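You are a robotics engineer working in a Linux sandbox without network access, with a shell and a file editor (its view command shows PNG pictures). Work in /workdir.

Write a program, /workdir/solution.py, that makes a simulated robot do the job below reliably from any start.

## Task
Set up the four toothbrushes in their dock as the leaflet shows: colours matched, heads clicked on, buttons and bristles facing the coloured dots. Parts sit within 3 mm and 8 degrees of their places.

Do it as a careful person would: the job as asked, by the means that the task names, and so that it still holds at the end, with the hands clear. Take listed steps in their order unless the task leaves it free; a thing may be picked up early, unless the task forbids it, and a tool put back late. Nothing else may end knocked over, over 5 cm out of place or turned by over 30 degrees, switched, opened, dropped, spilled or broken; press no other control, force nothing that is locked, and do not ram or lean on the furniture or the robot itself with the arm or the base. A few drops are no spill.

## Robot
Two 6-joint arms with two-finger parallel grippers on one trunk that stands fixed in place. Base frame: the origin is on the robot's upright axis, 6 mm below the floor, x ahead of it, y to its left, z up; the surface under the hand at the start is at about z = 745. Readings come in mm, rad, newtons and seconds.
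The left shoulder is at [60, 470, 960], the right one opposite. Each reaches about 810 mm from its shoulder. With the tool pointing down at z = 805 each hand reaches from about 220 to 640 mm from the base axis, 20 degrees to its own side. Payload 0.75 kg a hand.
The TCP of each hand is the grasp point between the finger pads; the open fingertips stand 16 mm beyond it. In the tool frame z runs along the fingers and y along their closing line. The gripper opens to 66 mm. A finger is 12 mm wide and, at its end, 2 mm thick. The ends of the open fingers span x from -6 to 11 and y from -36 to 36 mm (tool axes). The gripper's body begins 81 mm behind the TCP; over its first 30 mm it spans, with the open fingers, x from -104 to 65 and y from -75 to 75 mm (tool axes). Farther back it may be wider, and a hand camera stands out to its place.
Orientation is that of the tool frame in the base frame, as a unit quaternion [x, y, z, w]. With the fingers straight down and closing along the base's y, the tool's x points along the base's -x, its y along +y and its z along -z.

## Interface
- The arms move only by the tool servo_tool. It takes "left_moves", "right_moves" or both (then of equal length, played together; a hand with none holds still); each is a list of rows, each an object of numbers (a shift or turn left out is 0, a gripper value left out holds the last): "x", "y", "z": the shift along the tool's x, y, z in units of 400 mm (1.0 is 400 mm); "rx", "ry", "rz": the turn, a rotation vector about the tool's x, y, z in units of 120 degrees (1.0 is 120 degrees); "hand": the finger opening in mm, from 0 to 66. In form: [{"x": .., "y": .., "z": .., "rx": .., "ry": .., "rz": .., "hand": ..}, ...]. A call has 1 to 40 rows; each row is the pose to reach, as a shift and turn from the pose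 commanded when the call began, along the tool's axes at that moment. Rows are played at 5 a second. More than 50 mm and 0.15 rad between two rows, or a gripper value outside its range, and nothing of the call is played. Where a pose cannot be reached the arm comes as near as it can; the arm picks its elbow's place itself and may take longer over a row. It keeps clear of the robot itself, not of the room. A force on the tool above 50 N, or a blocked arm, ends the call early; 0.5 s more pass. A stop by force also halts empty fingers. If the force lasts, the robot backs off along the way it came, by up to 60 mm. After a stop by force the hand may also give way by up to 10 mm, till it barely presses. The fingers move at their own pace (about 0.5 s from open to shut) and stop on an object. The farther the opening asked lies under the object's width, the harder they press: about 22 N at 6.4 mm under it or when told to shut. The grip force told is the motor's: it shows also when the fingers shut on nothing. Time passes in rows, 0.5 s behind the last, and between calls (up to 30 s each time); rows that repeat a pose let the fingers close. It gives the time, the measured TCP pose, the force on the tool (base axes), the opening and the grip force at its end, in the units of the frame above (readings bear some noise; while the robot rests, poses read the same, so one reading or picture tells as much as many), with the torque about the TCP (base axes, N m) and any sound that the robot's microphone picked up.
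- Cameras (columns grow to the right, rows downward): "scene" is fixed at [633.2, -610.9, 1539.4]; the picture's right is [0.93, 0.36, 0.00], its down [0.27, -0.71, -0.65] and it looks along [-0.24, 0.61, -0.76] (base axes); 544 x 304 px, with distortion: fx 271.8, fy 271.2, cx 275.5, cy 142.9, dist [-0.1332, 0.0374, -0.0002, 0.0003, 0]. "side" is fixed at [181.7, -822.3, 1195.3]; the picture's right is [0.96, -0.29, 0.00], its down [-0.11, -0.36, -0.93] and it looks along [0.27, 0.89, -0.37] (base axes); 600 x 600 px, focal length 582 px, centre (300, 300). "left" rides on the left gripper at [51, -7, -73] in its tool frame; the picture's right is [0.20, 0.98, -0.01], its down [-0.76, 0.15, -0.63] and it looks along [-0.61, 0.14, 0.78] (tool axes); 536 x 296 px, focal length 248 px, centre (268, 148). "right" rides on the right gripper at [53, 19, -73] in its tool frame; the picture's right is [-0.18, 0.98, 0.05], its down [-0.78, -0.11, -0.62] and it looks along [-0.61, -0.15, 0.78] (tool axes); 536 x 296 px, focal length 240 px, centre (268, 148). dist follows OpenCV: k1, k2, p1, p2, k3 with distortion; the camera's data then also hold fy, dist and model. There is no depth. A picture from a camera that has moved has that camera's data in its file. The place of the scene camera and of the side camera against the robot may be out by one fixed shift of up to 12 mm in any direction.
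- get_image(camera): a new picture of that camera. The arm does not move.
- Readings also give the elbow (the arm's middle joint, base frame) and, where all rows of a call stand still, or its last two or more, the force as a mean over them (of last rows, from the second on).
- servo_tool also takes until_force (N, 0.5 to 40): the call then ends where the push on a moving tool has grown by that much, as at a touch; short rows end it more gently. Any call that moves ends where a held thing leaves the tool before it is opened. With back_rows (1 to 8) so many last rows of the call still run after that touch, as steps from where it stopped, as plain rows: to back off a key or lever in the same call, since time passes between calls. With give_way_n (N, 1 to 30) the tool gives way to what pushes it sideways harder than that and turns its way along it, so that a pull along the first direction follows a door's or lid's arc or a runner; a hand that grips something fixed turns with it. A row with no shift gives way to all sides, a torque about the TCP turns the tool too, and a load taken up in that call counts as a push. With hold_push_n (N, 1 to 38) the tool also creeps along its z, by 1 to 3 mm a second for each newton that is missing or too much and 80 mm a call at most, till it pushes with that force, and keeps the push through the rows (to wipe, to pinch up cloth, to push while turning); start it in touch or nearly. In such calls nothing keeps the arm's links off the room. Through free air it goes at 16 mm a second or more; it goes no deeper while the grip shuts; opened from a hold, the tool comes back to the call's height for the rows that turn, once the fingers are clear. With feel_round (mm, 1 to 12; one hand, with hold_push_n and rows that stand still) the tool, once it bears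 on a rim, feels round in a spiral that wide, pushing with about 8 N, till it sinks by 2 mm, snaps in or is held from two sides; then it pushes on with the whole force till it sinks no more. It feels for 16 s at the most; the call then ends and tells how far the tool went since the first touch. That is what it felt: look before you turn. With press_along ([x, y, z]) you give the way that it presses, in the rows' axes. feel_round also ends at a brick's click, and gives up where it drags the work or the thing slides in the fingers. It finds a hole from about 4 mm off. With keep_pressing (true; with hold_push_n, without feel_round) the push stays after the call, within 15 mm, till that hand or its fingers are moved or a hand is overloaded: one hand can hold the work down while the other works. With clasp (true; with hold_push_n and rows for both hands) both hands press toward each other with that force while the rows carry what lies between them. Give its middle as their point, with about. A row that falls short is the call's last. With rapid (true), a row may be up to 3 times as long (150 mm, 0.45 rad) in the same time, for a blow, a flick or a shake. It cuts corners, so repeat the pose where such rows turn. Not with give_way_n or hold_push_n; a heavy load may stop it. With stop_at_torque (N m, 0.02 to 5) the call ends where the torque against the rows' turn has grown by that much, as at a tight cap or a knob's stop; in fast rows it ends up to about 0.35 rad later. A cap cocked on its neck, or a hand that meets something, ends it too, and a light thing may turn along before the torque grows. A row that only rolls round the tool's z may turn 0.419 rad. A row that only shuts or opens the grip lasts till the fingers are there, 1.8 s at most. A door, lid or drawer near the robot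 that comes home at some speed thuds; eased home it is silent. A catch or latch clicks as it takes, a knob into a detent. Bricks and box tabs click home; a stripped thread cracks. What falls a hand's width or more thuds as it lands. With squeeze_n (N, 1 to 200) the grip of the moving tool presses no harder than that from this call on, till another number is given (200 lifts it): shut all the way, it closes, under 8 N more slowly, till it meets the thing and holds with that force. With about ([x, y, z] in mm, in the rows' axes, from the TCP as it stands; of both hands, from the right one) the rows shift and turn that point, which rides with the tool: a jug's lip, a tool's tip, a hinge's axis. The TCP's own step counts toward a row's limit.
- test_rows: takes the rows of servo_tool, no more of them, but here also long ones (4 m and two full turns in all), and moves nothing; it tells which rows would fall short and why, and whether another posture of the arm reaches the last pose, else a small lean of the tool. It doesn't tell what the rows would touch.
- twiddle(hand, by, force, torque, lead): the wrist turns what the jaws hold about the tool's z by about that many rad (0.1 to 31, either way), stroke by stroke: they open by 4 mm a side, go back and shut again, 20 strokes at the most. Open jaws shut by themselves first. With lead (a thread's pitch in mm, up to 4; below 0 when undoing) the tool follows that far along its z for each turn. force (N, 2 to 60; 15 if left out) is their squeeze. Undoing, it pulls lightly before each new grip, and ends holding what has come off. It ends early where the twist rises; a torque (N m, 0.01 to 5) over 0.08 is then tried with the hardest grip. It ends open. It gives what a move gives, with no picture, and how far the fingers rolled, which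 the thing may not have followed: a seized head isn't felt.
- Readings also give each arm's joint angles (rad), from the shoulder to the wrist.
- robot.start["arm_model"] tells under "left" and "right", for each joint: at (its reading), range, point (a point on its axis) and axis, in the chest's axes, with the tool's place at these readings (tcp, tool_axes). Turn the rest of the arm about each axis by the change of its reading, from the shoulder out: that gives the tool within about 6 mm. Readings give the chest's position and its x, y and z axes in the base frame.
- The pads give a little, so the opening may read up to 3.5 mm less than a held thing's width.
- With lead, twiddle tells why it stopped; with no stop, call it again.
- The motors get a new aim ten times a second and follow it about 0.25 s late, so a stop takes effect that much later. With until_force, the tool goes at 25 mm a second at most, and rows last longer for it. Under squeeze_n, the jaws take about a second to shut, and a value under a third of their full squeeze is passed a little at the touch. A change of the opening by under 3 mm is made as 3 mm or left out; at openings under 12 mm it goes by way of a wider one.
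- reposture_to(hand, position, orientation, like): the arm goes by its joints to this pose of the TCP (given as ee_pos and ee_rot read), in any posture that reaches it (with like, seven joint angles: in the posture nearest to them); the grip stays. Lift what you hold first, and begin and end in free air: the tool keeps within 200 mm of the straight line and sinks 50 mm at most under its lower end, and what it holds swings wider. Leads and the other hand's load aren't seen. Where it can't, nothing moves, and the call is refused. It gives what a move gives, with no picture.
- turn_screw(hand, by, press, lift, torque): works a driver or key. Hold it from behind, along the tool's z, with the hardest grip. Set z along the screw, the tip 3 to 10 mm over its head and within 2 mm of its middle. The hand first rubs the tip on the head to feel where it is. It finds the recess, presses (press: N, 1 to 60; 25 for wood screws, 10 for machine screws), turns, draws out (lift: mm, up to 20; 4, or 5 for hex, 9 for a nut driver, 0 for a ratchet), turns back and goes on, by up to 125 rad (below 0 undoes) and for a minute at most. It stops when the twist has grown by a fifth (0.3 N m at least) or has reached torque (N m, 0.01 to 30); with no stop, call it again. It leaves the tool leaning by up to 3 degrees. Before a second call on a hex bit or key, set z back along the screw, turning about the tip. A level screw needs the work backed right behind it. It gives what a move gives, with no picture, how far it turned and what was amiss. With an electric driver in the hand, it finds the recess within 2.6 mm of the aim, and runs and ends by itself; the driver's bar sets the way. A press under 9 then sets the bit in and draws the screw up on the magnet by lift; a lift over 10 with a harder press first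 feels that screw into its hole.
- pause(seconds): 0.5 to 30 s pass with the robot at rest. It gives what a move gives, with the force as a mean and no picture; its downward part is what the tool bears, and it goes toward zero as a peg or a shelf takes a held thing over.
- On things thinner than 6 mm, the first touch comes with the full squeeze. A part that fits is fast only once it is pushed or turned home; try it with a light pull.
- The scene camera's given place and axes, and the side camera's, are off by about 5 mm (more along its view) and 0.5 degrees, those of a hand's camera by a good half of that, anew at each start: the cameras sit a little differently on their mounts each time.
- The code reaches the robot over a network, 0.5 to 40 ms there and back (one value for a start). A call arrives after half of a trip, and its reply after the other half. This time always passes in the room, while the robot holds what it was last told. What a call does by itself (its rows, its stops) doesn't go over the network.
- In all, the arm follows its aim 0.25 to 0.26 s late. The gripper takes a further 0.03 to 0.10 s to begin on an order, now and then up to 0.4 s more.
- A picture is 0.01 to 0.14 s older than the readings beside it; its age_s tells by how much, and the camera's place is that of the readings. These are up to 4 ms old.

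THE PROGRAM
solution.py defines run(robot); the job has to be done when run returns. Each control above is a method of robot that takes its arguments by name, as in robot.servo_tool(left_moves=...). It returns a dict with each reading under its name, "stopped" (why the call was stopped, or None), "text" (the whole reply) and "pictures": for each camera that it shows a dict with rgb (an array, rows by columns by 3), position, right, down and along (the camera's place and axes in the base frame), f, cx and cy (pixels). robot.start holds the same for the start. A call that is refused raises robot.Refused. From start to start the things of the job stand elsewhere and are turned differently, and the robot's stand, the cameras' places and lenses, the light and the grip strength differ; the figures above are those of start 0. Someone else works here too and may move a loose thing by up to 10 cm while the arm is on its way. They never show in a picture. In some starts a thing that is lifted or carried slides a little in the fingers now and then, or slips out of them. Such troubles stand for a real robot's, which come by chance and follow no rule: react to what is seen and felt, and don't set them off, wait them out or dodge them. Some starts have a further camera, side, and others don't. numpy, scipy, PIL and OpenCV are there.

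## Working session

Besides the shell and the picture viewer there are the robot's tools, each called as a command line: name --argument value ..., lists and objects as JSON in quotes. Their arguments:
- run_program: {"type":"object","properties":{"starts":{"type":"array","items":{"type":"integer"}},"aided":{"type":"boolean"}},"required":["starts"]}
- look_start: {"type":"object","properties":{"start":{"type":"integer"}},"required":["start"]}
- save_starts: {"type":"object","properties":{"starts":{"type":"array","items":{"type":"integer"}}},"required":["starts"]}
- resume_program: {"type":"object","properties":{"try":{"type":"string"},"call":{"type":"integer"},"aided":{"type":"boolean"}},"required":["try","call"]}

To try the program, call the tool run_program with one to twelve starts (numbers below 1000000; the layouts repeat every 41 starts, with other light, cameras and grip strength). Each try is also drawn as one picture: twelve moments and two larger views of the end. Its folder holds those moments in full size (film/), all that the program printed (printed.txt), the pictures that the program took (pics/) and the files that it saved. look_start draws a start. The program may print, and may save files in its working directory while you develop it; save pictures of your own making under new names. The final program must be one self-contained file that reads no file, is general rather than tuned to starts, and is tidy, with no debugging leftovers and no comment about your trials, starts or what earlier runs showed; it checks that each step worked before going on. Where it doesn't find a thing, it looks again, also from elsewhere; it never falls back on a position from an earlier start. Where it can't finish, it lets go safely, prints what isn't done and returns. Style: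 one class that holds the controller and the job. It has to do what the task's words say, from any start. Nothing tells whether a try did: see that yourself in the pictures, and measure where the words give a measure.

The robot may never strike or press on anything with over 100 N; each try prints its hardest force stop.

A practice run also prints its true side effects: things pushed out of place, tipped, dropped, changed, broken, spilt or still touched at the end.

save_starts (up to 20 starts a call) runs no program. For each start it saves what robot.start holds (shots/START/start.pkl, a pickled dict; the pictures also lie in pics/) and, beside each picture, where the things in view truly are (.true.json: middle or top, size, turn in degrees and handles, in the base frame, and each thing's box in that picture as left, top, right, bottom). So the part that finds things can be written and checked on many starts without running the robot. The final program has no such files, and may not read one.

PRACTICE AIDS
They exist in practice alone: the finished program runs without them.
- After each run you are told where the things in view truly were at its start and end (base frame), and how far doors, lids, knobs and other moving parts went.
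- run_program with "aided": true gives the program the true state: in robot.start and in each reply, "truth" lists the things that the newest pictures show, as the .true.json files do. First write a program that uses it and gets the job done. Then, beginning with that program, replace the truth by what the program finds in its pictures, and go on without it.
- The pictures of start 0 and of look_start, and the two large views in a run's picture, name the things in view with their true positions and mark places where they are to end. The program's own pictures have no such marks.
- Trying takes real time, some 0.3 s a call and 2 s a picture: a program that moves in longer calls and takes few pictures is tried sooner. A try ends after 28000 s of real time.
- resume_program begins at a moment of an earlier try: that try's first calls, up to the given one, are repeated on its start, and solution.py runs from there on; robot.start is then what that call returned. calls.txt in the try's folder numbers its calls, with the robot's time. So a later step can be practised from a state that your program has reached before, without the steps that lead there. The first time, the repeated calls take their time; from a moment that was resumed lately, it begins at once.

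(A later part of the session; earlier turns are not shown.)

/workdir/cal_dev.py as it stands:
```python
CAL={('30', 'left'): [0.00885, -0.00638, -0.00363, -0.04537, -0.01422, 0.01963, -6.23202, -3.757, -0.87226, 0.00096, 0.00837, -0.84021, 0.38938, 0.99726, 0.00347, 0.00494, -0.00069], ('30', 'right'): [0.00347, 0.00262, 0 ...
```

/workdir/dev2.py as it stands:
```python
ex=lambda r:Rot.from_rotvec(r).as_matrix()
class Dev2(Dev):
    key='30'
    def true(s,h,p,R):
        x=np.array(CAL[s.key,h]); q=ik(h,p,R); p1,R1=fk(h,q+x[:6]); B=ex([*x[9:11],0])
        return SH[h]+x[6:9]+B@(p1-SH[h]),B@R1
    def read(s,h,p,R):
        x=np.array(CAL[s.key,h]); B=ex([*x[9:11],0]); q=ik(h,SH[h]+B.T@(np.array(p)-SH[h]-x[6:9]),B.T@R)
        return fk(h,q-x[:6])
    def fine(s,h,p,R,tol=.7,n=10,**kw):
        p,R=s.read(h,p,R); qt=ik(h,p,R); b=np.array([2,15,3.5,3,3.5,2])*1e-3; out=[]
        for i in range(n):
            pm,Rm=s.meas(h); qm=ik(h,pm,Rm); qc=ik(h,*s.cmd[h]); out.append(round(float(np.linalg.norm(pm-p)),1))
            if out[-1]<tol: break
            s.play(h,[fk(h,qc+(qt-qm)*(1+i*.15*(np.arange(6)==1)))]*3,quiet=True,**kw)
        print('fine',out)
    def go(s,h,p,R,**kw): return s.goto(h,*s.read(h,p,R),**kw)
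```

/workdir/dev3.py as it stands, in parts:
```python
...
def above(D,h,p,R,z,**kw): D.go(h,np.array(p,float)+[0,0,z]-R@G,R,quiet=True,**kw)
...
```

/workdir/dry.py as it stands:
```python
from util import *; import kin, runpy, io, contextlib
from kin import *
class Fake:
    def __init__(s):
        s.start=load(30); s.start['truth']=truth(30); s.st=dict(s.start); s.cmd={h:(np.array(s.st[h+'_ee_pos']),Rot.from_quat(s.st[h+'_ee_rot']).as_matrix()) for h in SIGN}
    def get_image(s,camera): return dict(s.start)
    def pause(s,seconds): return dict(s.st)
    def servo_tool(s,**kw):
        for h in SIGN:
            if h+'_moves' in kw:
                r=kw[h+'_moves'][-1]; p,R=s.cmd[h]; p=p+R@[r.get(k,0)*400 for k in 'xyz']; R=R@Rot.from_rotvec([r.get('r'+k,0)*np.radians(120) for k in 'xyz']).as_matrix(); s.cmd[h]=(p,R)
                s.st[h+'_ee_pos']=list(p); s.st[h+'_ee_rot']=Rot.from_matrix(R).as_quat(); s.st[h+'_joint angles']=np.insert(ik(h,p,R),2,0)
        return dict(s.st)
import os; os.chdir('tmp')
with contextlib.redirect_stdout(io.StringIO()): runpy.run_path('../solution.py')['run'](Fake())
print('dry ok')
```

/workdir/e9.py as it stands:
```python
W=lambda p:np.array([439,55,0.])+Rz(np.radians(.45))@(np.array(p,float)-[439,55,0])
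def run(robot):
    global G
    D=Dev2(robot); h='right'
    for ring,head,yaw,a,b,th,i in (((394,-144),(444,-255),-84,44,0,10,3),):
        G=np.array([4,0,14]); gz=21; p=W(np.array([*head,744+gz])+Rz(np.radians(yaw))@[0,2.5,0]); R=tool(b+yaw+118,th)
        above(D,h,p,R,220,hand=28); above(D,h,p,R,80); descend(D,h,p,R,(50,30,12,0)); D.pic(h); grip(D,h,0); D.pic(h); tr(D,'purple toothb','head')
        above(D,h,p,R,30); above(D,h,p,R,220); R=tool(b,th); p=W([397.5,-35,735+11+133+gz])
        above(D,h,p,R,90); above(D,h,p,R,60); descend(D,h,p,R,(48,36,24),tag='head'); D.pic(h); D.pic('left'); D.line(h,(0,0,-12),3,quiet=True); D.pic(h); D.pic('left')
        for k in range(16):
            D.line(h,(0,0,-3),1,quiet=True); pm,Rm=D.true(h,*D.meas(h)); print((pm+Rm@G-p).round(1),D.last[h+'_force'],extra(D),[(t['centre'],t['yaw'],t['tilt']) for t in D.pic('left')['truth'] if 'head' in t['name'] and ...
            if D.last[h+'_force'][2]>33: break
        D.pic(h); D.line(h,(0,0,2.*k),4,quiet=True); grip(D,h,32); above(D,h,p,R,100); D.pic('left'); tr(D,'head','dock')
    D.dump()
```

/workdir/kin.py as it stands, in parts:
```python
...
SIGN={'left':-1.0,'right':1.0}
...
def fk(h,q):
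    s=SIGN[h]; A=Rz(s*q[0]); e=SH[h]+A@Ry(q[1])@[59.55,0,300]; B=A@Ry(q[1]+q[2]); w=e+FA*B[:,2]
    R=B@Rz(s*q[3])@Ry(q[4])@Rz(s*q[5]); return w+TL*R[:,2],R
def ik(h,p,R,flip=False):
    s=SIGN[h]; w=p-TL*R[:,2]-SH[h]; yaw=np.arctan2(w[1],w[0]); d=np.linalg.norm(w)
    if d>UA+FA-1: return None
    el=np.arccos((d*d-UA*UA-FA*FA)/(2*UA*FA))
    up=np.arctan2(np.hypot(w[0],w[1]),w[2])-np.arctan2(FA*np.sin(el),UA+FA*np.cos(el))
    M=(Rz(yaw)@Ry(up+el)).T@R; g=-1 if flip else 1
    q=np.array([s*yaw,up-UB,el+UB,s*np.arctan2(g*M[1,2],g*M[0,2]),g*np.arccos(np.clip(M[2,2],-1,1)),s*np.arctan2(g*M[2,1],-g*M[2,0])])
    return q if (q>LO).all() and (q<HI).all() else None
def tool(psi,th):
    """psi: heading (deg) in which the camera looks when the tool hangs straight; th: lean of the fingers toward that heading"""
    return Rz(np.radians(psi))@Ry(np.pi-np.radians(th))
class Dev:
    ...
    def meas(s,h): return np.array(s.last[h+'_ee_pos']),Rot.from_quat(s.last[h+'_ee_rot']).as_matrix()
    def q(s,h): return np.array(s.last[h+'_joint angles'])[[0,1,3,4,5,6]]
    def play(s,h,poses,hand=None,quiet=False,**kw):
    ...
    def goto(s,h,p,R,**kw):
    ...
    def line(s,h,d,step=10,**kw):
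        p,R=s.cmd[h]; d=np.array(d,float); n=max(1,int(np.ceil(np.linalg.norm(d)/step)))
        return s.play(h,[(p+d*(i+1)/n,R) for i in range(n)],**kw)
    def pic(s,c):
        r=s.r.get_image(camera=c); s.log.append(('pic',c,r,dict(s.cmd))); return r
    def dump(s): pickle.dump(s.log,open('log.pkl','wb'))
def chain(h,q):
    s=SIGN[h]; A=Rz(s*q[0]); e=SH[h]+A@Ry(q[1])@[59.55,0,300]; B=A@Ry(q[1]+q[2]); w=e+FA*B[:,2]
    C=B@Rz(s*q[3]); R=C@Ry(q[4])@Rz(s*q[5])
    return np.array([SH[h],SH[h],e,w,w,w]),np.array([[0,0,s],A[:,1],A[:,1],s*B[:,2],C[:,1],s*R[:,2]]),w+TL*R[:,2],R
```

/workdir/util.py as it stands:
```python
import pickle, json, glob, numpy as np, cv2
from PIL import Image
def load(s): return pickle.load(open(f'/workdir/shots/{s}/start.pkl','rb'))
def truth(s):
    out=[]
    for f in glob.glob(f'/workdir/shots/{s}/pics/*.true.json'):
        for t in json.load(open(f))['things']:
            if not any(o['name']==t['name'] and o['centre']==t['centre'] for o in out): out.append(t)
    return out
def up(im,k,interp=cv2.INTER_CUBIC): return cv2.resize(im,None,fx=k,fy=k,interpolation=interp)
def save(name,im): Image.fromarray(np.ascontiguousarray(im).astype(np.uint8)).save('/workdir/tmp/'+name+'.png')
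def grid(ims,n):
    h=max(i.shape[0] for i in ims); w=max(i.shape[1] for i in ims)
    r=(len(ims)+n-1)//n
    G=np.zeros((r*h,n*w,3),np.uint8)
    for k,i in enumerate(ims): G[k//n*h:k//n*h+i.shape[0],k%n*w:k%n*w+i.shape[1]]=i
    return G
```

View /workdir/tmp/g1.png

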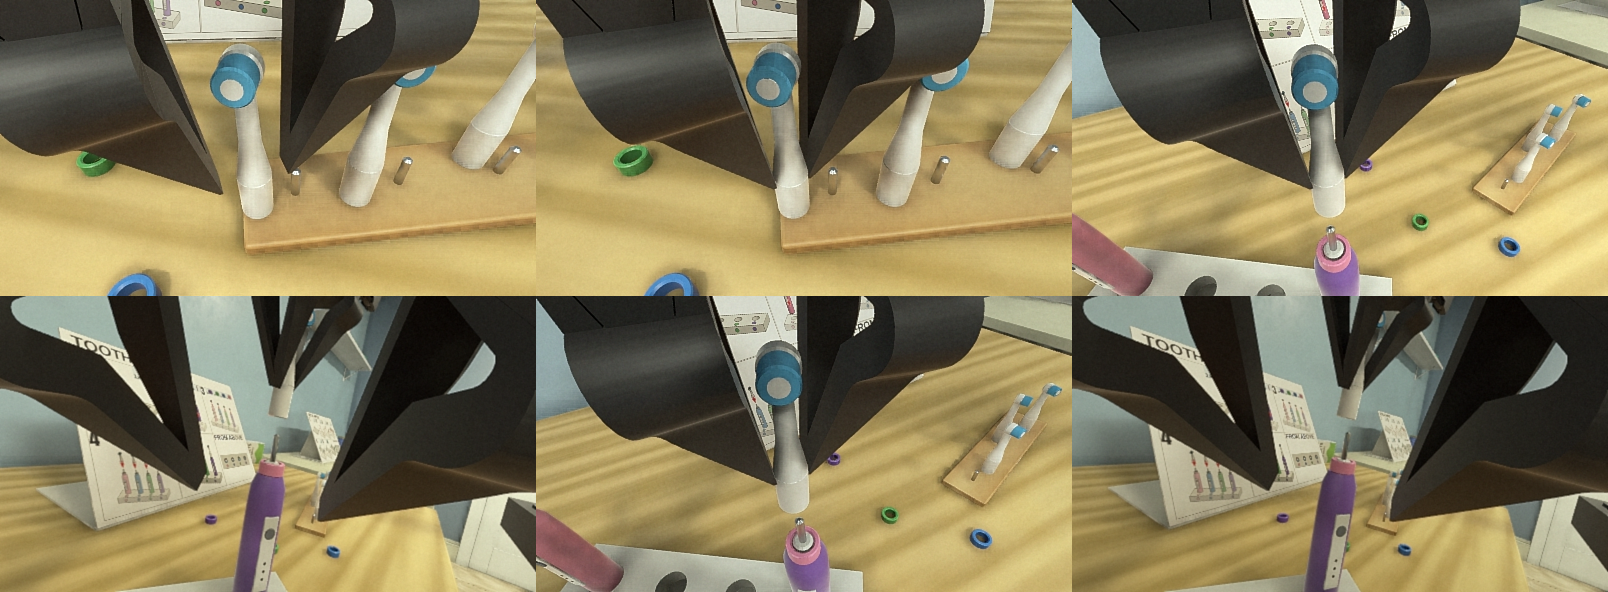

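```bash
cd /workdir
python3 - <<'E'
s=open('e9.py').read()
s=s.replace("h='right'\n","h='right'\n    D.line('left',(-90,30,25),quiet=True)\n")
s=s.replace("above(D,h,p,R,30); above(D,h,p,R,220); R","q=ik(h,*D.cmd[h]); q[1]-=.04; D.play(h,[fk(h,q)]*2); D.line(h,(0,0,30)); above(D,h,p,R,220); R")
open('e9.py','w').write(s)
E
cat kin.py cal_dev.py dev2.py dev3.py e9.py > solution.py; python3 dry.py | tail -3
```

```text
dry ok
```

resume_program --try "012_start30" --call 76 --aided true

```text
start 30: the program ran to its end; ended at 153 s after 62 calls; force stops 0; side effects: none; picture: runs/014_start30/film.png
truly, at the start (base frame, mm): toothbrush dock middle [439.0, 55.0, 750.0], turned -118.0 degrees; pink toothbrush handle middle [507.0, 243.0, 812.0], turned -50.0 degrees; pink marker ring middle [394.0, -144.0, 739.0], turned -125.0 degrees; blue toothbrush handle middle [379.0, 250.0, 812.0], turned -93.0 degrees; blue marker ring middle [397.0, -221.0, 739.0], turned -140.0 degrees; green toothbrush handle middle [276.0, 257.0, 812.0], turned -38.0 degrees; green marker ring middle [458.0, -152.0, 739.0], turned 28.0 degrees; purple toothbrush handle middle [518.0, 428.0, 812.0], turned -109.0 degrees; purple marker ring middle [566.0, -133.0, 739.0], turned -152.0 degrees; brush head middle [444.0, -255.0, 780.0], turned -84.0 degrees; brush head middle [460.0, -298.0, 780.0], turned -85.0 degrees; brush head middle [496.0, -355.0, 780.0], turned -65.0 degrees; brush head middle [497.0, -404.0, 780.0], turned -90.0 degrees; brush head holder middle [483.0, -342.0, 747.0], turned -70.0 degrees; leaflet middle [747.0, -177.0, 862.0], turned -79.0 degrees
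truly, at the end (base frame, mm): toothbrush dock middle [438.0, 55.0, 750.0], turned -119.0 degrees; pink toothbrush handle middle [494.0, 139.0, 823.0], turned -119.0 degrees; pink marker ring middle [397.0, -35.0, 875.0], turned -120.0 degrees; blue toothbrush handle middle [379.0, 250.0, 812.0], turned -93.0 degrees; blue marker ring middle [397.0, -221.0, 739.0], turned -140.0 degrees; green toothbrush handle middle [276.0, 257.0, 812.0], turned -38.0 degrees; green marker ring middle [458.0, -152.0, 739.0], turned 28.0 degrees; purple toothbrush handle middle [397.0, -36.0, 823.0], turned -114.0 degrees; purple marker ring middle [566.0, -133.0, 739.0], turned -152.0 degrees; brush head middle [395.0, -34.0, 923.0], turned -115.0 degrees; brush head middle [459.0, -298.0, 780.0], turned -78.0 degrees; brush head middle [496.0, -355.0, 780.0], turned -65.0 degrees; brush head middle [497.0, -404.0, 780.0], turned -90.0 degrees; brush head holder middle [483.0, -342.0, 747.0], turned -70.0 degrees; leaflet middle [747.0, -177.0, 862.0], turned -79.0 degrees
 50 [-0.5  0.1 -0.7] [1.4, -0.2, 2.0] 28.0  
 30 [ 0.  -0.1  0.5] [0.3, 0.8, 1.0] 28.0  
 12 [ 0.8  0.4 -0.4] [1.2, 1.1, 2.2] 28.0  
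 0 [-0.9  0.3  1. ] [1.4, 0.2, 2.0] 28.0  
grip 13.2 32.4 
[('purple toothbrush handle', [397.0, -35.0, 823.0], -114.0, 0), ('brush head', [444.0, -255.0, 780.0], -81.0, 0), ('brush head', [459.0, -298.0, 780.0], -78.0, 0), ('brush head', [496.0, -355.0, 780.0], -65.0, 0), ('brush head', [497.0, -404.0, 780.0], -90.0, 0), ('brush head holder', [483.0, -342.0, 747.0], -70.0, 0)]
right t 116.0 at [ 448.5 -252.9  781. ] err [ -8.   -5.3 -24.6] [-1.4  3.3 -0.5] F [2.6, 1.2, -2.7] w 13.2 32.6 None [] ["right joints allow a turn about the tool's z of: [3.142, -2.967]"]
right t 117.1 at [ 446.4 -253.8  807.9] err [-10.1  -6.2 -27.7] [-1.5  3.7 -0.5] F [-0.8, -0.3, -3.4] w 13.2 33.3 None [] ["right joints allow a turn about the tool's z of: [3.142, -2.967]"]
head 48 [  0.5  -0.4 -10.5] [5.3, 8.3, 1.0] 13.2  
head 36 [ 0.2 -0.4 -1. ] [5.2, 8.1, 1.2] 13.2  
head 24 [-0.6 -0.3 -0.4] [6.5, 7.5, 2.0] 13.2  
[-0.2  0.2 16.1] [4.5, 7.2, 3.1]  [([395.0, -34.0, 931.0], -115.0, 1)]
[-0.6  0.1 15.7] [4.6, 6.6, 4.9]  [([395.0, -35.0, 930.0], -115.0, 1)]
[-0.6  0.1 15.2] [3.6, 5.9, 6.0]  [([395.0, -35.0, 930.0], -115.0, 1)]
[ 0.2  0.6 14.9] [3.6, 4.8, 7.5]  [([395.0, -34.0, 929.0], -115.0, 2)]
[ 0.7  1.  14.7] [4.7, 5.8, 9.3]  [([396.0, -34.0, 929.0], -115.0, 2)]
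[ 0.6  0.8 14.4] [3.8, 4.9, 9.1]  [([395.0, -34.0, 929.0], -115.0, 2)]
[ 0.2  0.7 12.3] [3.1, 3.7, 6.4]  [([395.0, -34.0, 927.0], -115.0, 2)]
[0.  0.7 9.2] [2.3, 3.5, 7.3]  [([395.0, -34.0, 924.0], -115.0, 2)]
[0.6 1.3 8.7] [3.5, 4.8, 10.7]  [([396.0, -34.0, 923.0], -115.0, 3)]
[0.7 1.2 8.6] [2.1, 4.1, 12.0]  [([396.0, -34.0, 923.0], -115.0, 3)]
[1.5 2.4 8.5] [3.6, 3.7, 13.5]  [([397.0, -33.0, 923.0], -115.0, 3)]
[1.5 2.3 8.5] [3.3, 4.3, 14.8]  [([397.0, -33.0, 923.0], -115.0, 4)]
[1.7 2.5 8.3] [2.7, 3.9, 16.5]  [([397.0, -33.0, 923.0], -115.0, 4)]
[2.5 2.9 8.2] [2.6, 2.2, 17.8]  [([397.0, -32.0, 923.0], -115.0, 4)]
[2.8 3.3 8.1] [0.9, 3.1, 18.7]  [([398.0, -32.0, 923.0], -115.0, 3)]
[2.9 3.6 8. ] [2.7, 2.6, 20.2]  [([398.0, -32.0, 923.0], -115.0, 3)]
grip 32.2 0.0 
[('toothbrush dock', [438.0, 55.0, 750.0], -119.0, 0), ('brush head', [395.0, -34.0, 923.0], -115.0, 1), ('brush head', [459.0, -298.0, 780.0], -78.0, 0), ('brush head', [496.0, -355.0, 780.0], -65.0, 0), ('brush head', [497.0, -404.0, 780.0], -90.0, 0), ('brush head holder', [483.0, -342.0, 747.0], -70.0, 0)]
```

```bash
cd /workdir && python3 - <<'E'
from util import *; from kin import *
L=pickle.load(open('runs/014_start30/log.pkl','rb'))
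for i,l in enumerate(L[:24]):
    if l[0]=='servo' and i>12: print(i,l[2]['right_ee_pos'],l[3]['right'][0].round(1),l[2]['right_force'],l[2]['left_ee_pos'],l[2]['left_force'])
P=[up(l[2]['pictures'][l[1]]['rgb'][::-1,::-1][90:290,200:330],3) for l in L if l[0]=='pic' and l[1]!='scene']
save('g1',grid([P[2],P[4],P[-2],P[-1]],4))
E
ls runs/014_start30/film; cat shots/30/pics/000_side.true.json | head -c 900
```

```text
13 [446.4, -253.8, 807.9] [ 456.5 -247.6  835.6] [-0.8, -0.3, -3.4] [277.8, 69.6, 917.1] [3.1, -5.3, -1.3]
14 [447.8, -255.6, 971.3] [ 448.4 -255.4  999.6] [0.6, 0.1, -2.7] [277.8, 69.6, 917.1] [3.1, -4.7, -1.8]
15 [402.7, -39.0, 991.1] [ 399.7  -37.8 1005.1] [-4.9, -8.3, -3.2] [277.7, 69.6, 917.1] [2.9, -3.8, -2.5]
16 [402.6, -38.7, 953.0] [399.9 -37.6 975.1] [3.6, 4.4, 1.1] [277.7, 69.6, 917.1] [2.8, -5.0, -2.0]
17 [400.6, -37.7, 952.6] [396.9 -36.9 985.1] [5.3, 8.3, 1.0] [277.7, 69.6, 917.1] [3.1, -4.3, -1.1]
18 [400.3, -37.8, 950.1] [396.3 -36.7 983.6] [5.2, 8.1, 1.2] [277.7, 69.6, 917.1] [3.5, -3.5, -1.5]
19 [399.5, -37.6, 938.7] [396.3 -35.7 972.7] [6.5, 7.5, 2.0] [277.7, 69.6, 917.1] [2.7, -3.9, -1.1]
22 [399.4, -37.6, 931.6] [396.3 -35.7 960.7] [5.6, 6.4, 2.4] [277.7, 69.6, 917.1] [2.8, -4.5, -1.1]
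00_101s.png
01_108s.png
02_115s.png
03_115s.png
04_122s.png
05_128s.png
06_128s.png
07_135s.png
08_142s.png
09_152s.png
10_153s.png
11_153s.png
{"time_s": 0.0, "things": [{"name": "toothbrush dock", "centre": [439.0, 55.0, 750.0], "size": [276.0, 80.0, 30.0], "yaw": -118.0, "tilt": 0, "foot_top_z": [735.0, 765.0], "box": [282, 235, 441, 342]}, {"name": "pink toothbrush handle", "centre": [507.0, 243.0, 812.0], "size": [27.0, 27.0, 154.0], "yaw": -50.0, "tilt": 0, "foot_top_z": [735.0, 889.0], "box": [435, 176, 459, 242]}, {"name": "pink marker ring", "centre": [394.0, -144.0, 739.0], "size": [18.0, 18.0, 9.0], "yaw": -125.0, "tilt": 0, "foot_top_z": [735.0, 744.0], "box": [271, 357, 283, 369]}, {"name": "blue toothbrush handle", "centre": [379.0, 250.0, 812.0], "size": [27.0, 27.0, 154.0], "yaw": -93.0, "tilt": 0, "foot_top_z": [735.0, 889.0], "box": [374, 146, 394, 212]}, {"name": "blue marker ring", "centre": [397.0, -221.0, 739.0], "size": [18.0, 18.0, 9.0], "yaw": -140.0, "tilt": 0, "foot_top_z": [735.0, 744.0], "box": [247,
```

View /workdir/tmp/g1.png

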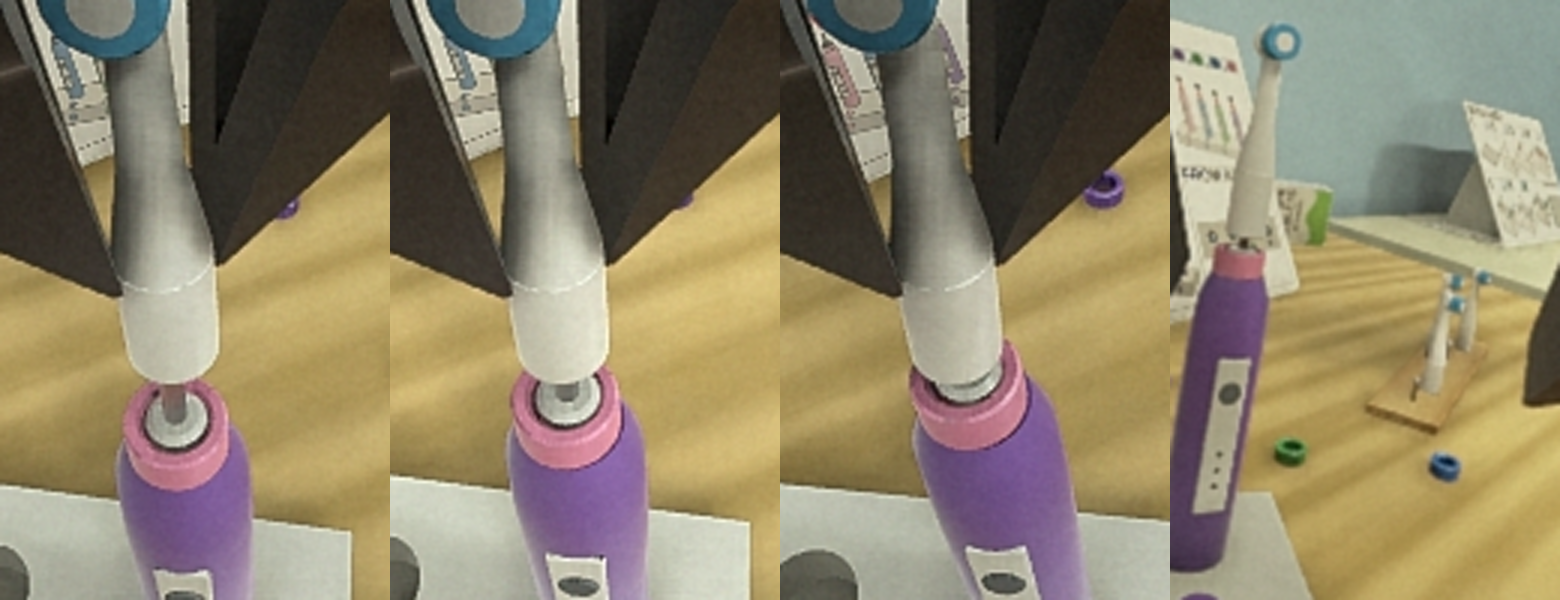

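View /workdir/runs/014_start30/film.png

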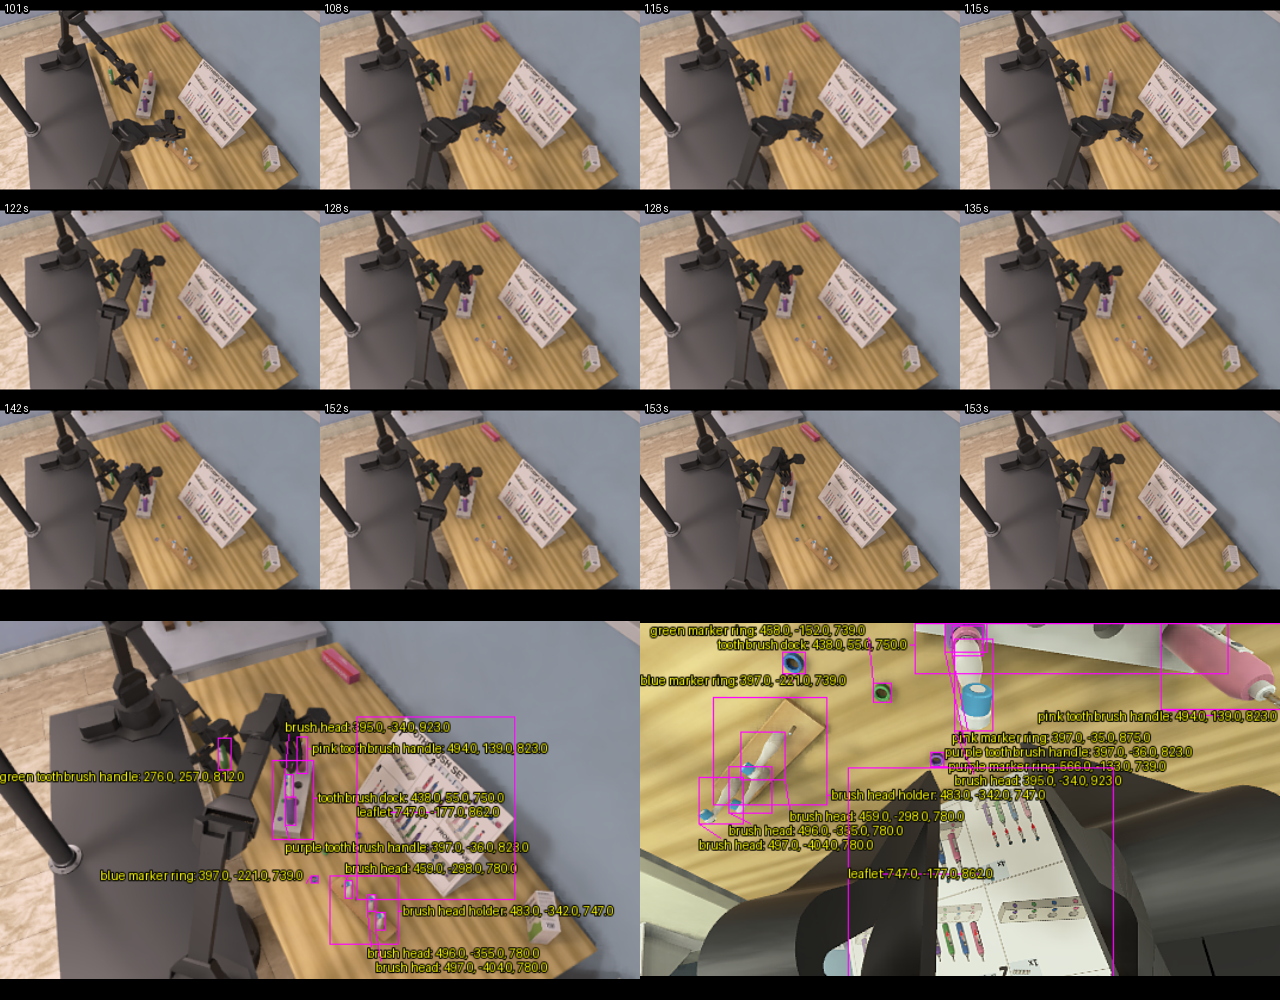

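```bash
cd /workdir && python3 - <<'E'
s=open('e9.py').read()
s=s.replace("for k in range(16):","pm,Rm=D.true(h,*D.meas(h))\n        for k in range(22):").replace("D.line(h,(0,0,-3),1,quiet=True)","D.line(h,(*(p-pm-Rm@G)[:2],-5),2,quiet=True)").replace(">33: break",">44 or D.last['stopped']: break").replace("2.*k","4.*k")
open('e9.py','w').write(s)
E
cat kin.py cal_dev.py dev2.py dev3.py e9.py > solution.py; python3 dry.py | tail -3
```

```text
dry ok
```

resume_program --try "012_start30" --call 76 --aided true

```text
start 30: the program ran to its end; ended at 158 s after 68 calls; force stops 0; side effects: none; picture: runs/015_start30/film.png
truly, at the start (base frame, mm): toothbrush dock middle [439.0, 55.0, 750.0], turned -118.0 degrees; pink toothbrush handle middle [507.0, 243.0, 812.0], turned -50.0 degrees; pink marker ring middle [394.0, -144.0, 739.0], turned -125.0 degrees; blue toothbrush handle middle [379.0, 250.0, 812.0], turned -93.0 degrees; blue marker ring middle [397.0, -221.0, 739.0], turned -140.0 degrees; green toothbrush handle middle [276.0, 257.0, 812.0], turned -38.0 degrees; green marker ring middle [458.0, -152.0, 739.0], turned 28.0 degrees; purple toothbrush handle middle [518.0, 428.0, 812.0], turned -109.0 degrees; purple marker ring middle [566.0, -133.0, 739.0], turned -152.0 degrees; brush head middle [444.0, -255.0, 780.0], turned -84.0 degrees; brush head middle [460.0, -298.0, 780.0], turned -85.0 degrees; brush head middle [496.0, -355.0, 780.0], turned -65.0 degrees; brush head middle [497.0, -404.0, 780.0], turned -90.0 degrees; brush head holder middle [483.0, -342.0, 747.0], turned -70.0 degrees; leaflet middle [747.0, -177.0, 862.0], turned -79.0 degrees
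truly, at the end (base frame, mm): toothbrush dock middle [434.0, 48.0, 750.0], turned -119.0 degrees; pink toothbrush handle middle [490.0, 131.0, 823.0], turned -119.0 degrees; pink marker ring middle [392.0, -41.0, 875.0], turned -115.0 degrees; blue toothbrush handle middle [379.0, 250.0, 812.0], turned -93.0 degrees; blue marker ring middle [397.0, -221.0, 739.0], turned -140.0 degrees; green toothbrush handle middle [276.0, 257.0, 812.0], turned -38.0 degrees; green marker ring middle [458.0, -152.0, 739.0], turned 28.0 degrees; purple toothbrush handle middle [393.0, -41.0, 823.0], turned -111.0 degrees; purple marker ring middle [566.0, -133.0, 739.0], turned -152.0 degrees; brush head middle [391.0, -41.0, 917.0], turned -108.0 degrees; brush head middle [460.0, -298.0, 780.0], turned -84.0 degrees; brush head middle [496.0, -355.0, 780.0], turned -65.0 degrees; brush head middle [497.0, -404.0, 780.0], turned -91.0 degrees; brush head holder middle [484.0, -342.0, 747.0], turned -70.0 degrees; leaflet middle [747.0, -177.0, 862.0], turned -79.0 degrees
hbrush handle', [397.0, -35.0, 823.0], -114.0, 0), ('brush head', [444.0, -255.0, 780.0], -82.0, 1), ('brush head', [460.0, -298.0, 780.0], -84.0, 0), ('brush head', [496.0, -355.0, 780.0], -65.0, 0), ('brush head', [497.0, -404.0, 780.0], -91.0, 0), ('brush head holder', [484.0, -342.0, 747.0], -70.0, 0)]
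right t 116.1 at [ 450.2 -253.2  780.7] err [ -7.6  -4.4 -24.7] [-1.3  3.1 -0.5] F [3.8, 2.2, -2.5] w 13.2 32.6 None [] ["right joints allow a turn about the tool's z of: [3.142, -2.967]"]
right t 117.2 at [ 447.7 -254.7  807.7] err [-10.1  -5.9 -27.7] [-1.7  3.5 -0.3] F [-0.8, -0.2, -3.4] w 13.2 33.3 None [] ["right joints allow a turn about the tool's z of: [3.142, -2.967]"]
head 48 [  0.   -0.6 -12. ] [6.2, 7.3, 1.0] 13.2  
head 36 [ 0.1  0.2 -0.4] [5.0, 8.1, 1.2] 13.2  
head 24 [-0.5 -0.1  3.4] [4.2, 4.3, 1.4] 13.2  
[ 0.1  0.1 15.5] [4.0, 4.4, 1.0]  [([395.0, -35.0, 931.0], -116.0, 1)]
[ 0.4  0.1 14.4] [4.6, 6.6, 6.3]  [([395.0, -35.0, 930.0], -116.0, 1)]
[ 0.5  0.2 13.8] [4.5, 5.4, 8.1]  [([395.0, -35.0, 929.0], -116.0, 2)]
[ 0.4  0.5 13.2] [4.6, 4.7, 9.9]  [([395.0, -34.0, 929.0], -116.0, 2)]
[-0.  -0.2  8.4] [3.7, 4.3, 7.7]  [([395.0, -35.0, 924.0], -116.0, 2)]
[0.6 0.6 7.5] [3.5, 4.2, 11.7]  [([395.0, -34.0, 923.0], -116.0, 3)]
[0.7 1.  7.2] [3.5, 4.1, 14.3]  [([395.0, -34.0, 923.0], -116.0, 3)]
[0.5 0.4 6.9] [3.1, 3.9, 15.1]  [([395.0, -35.0, 923.0], -116.0, 4)]
[1.  1.2 6.9] [1.7, 3.5, 18.1]  [([395.0, -34.0, 922.0], -116.0, 4)]
[0.4 0.1 6.4] [2.5, 4.2, 19.8]  [([394.0, -35.0, 922.0], -116.0, 5)]
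[1.1 1.2 6.4] [2.4, 2.7, 22.4]  [([395.0, -34.0, 922.0], -116.0, 4)]
[1.4 1.5 5.5] [3.3, 3.3, 26.1]  [([395.0, -34.0, 921.0], -115.0, 4)]
[0.4 0.1 1. ] [3.0, 4.1, 27.3] heard: snap [([395.0, -35.0, 917.0], -115.0, 2)]
[0.9 0.7 0.7] [2.5, 3.8, 29.8]  [([396.0, -34.0, 917.0], -114.0, 1)]
[1.5 1.  0.2] [2.9, 3.7, 33.7]  [([396.0, -34.0, 917.0], -113.0, 0)]
[1.3 1.1 0.1] [3.4, 3.5, 37.3]  [([396.0, -34.0, 917.0], -113.0, 0)]
[1.1 1.5 0.3] [3.8, 3.8, 41.2]  [([395.0, -33.0, 917.0], -113.0, 1)]
[ 1.6  1.1 -0.7] [3.6, 4.1, 43.3]  [([396.0, -34.0, 917.0], -112.0, 1)]
[ 1.6  0.9 -3.6] [5.3, 3.5, 44.3]  [([396.0, -34.0, 917.0], -112.0, 1)]
grip 32.2 0.2 
[('toothbrush dock', [434.0, 48.0, 750.0], -119.0, 0), ('brush head', [391.0, -41.0, 917.0], -108.0, 0), ('brush head', [460.0, -298.0, 780.0], -84.0, 0), ('brush head', [496.0, -355.0, 780.0], -65.0, 0), ('brush head', [497.0, -404.0, 780.0], -91.0, 0), ('brush head holder', [484.0, -342.0, 747.0], -70.0, 0)]
```

```bash
cd /workdir
cat > b4.py <<'E'
from util import *; from kin import *
import sys
np.set_printoptions(suppress=True,linewidth=200,precision=2)
L=pickle.load(open(f'runs/015_start30/log.pkl','rb'))
D=[];T=[]
for i,l in enumerate(L):
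    if l[0]=='servo' and l[1]=='right' and 21<i<61:
        h=l[1]; r=l[2]; q=np.array(r[h+'_joint angles'])[[0,1,3,4,5,6]]; P,A,p,R=chain(h,q)
        tau=np.cross(A,p-P)@r[h+'_force']/1000+A@r[h+'_ft_torque']; d=(q-ik(h,*l[3][h]))*1000
        D.append(d);T.append(tau)
        if i%4==1: print(i,d.round(1),tau,r[h+'_ft_torque'],np.cross(A,p-P)[:,2]*r[h+'_force'][2]/1000)
D=np.array(D);T=np.array(T); print(q,[np.polyfit(D[:,j],T[:,j],1)[0]*1000 for j in range(6)])
E
python3 b4.py
```

```text
25 [-10.2  57.1 -21.1  16.9  15.8  -7.4] [-0.28 -0.57 -1.51 -0.18 -1.03  0.02] [-0.12, 0.1, -0.04] [ 0.   -0.55 -0.32 -0.03 -0.02  0.  ]
29 [-10.8  43.1 -21.1  14.3  12.2  -6.6] [-0.12 -4.53 -4.09 -0.33 -1.42 -0.01] [-0.08, 0.13, -0.01] [ 0.   -4.45 -2.59 -0.25 -0.18 -0.  ]
33 [-11.4  33.6 -20.8  12.9  10.8  -4.3] [-0.16 -4.34 -3.74 -0.33 -1.2   0.01] [-0.05, 0.09, -0.02] [ 0.   -4.23 -2.47 -0.24 -0.18 -0.  ]
37 [-10.9  23.1 -29.5  10.7  13.4  -5.6] [-0.14 -7.98 -5.84 -0.51 -1.34  0.01] [-0.04, 0.11, -0.02] [ 0.   -7.87 -4.63 -0.45 -0.38 -0.  ]
41 [-11.3   6.8 -31.7   9.8  11.4  -6.4] [ 0.47 -9.89 -6.66 -0.4  -1.11 -0.03] [-0.13, 0.19, 0.01] [ 0.   -9.96 -5.92 -0.57 -0.55  0.  ]
45 [-12.2  -8.6 -35.5   8.2  11.8  -6.6] [ -0.12 -12.27  -8.1   -0.74  -1.27  -0.02] [-0.11, 0.17, 0.0] [  0.   -12.32  -7.39  -0.71  -0.76   0.  ]
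49 [-13.  -14.7 -37.7   6.2   8.4  -7. ] [  0.06 -15.   -10.14  -0.87  -1.77   0.02] [-0.13, 0.16, -0.04] [  0.   -14.97  -9.02  -0.87  -0.98  -0.  ]
53 [-12.3 -29.5 -41.3   4.    7.   -8.5] [ -0.01 -18.52 -12.26  -1.11  -2.04  -0.01] [-0.13, 0.17, -0.01] [  0.   -18.51 -11.24  -1.09  -1.33   0.  ]
57 [-12.6 -43.7 -48.2   0.7   6.  -10.3] [ -0.43 -22.39 -14.77  -1.45  -2.3    0.02] [-0.35, 0.36, -0.08] [  0.   -22.64 -13.87  -1.36  -1.78  -0.  ]
[ 0.97  0.57  1.26 -0.2   1.08  1.09] [np.float64(27.282095969733994), np.float64(200.9000893233843), np.float64(408.84477845080943), np.float64(81.31461729554401), np.float64(95.73555369736494), np.float64(0.6310620960956501)]
```

```bash
cd /workdir
cat > e10.py <<'E'
SURVEY=[(330,-200,1060,50,0),(250,-170,1060,0,0),(440,-160,1060,0,0),(450,-200,1060,-80,-5),(280,-450,1040,5,10),(330,-400,1000,60,25),(450,-520,1060,85,-5),(510,-330,1060,140,-10),(490,-250,1040,95,0),(420,-70,1060,70,15)]
def run(robot):
    D=Dev(robot)
    for h,s in SIGN.items():
        p,R=D.meas(h); t=D.last['t']
        try:
            D.last=robot.reposture_to(hand=h,position=list(map(float,p)),orientation=list(map(float,Rot.from_matrix(R).as_quat())),like=D.last[h+'_joint angles'])
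            print('rep',round(D.last['t']-t,1),(D.meas(h)[0]-p).round(1),D.last['stopped'])
        except robot.Refused as e: print(e)
        D.goto(h,(290,-470*s,1080),tool(0,0),quiet=True,hand=66)
    for h,s in SIGN.items():
        for x,y,z,a,th in SURVEY:
            D.goto(h,(x,y*s,z),tool(a*s,th),quiet=True); D.play(h,[D.cmd[h]]*2,quiet=True); D.pic(h)
        D.goto(h,(290,-470*s,1080),tool(0,0),quiet=True)
    D.pic('scene'); D.dump()
E
cat kin.py e10.py > solution.py; python3 - <<'E'
from kin import *; from util import *
exec(open('e10.py').read())
for x,y,z,a,th in SURVEY: print(np.round(ik('right',np.array([x,y,z]),tool(a,th)),2))
d=sorted(min(np.hypot(t['centre'][0]-60,abs(t['centre'][1])-470) for t in truth(s)) for s in range(60)); print(np.round(d[:12]))
E
```

```text
[ 0.79  0.08  1.48  0.    1.59 -0.09]
[ 1.01 -0.01  1.59 -0.    1.57  1.01]
[ 0.68  0.51  0.84 -0.    1.79  0.68]
[0.57 0.4  1.02 0.08 1.69 1.98]
[ 0.09 -0.58  2.17 -0.    1.37  0.  ]
[-0.01 -0.4   2.23  0.42  1.12 -1.21]
[-0.08  0.11  1.43 -0.09  1.6  -1.57]
[ 0.37  0.34  1.12 -0.15  1.6  -2.09]
[ 0.47  0.45  0.99  0.    1.69 -1.19]
[ 0.8   0.5   0.87  0.11  1.53 -0.42]
[197. 197. 208. 208. 221. 221. 230. 230. 230. 237. 237. 246.]
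```

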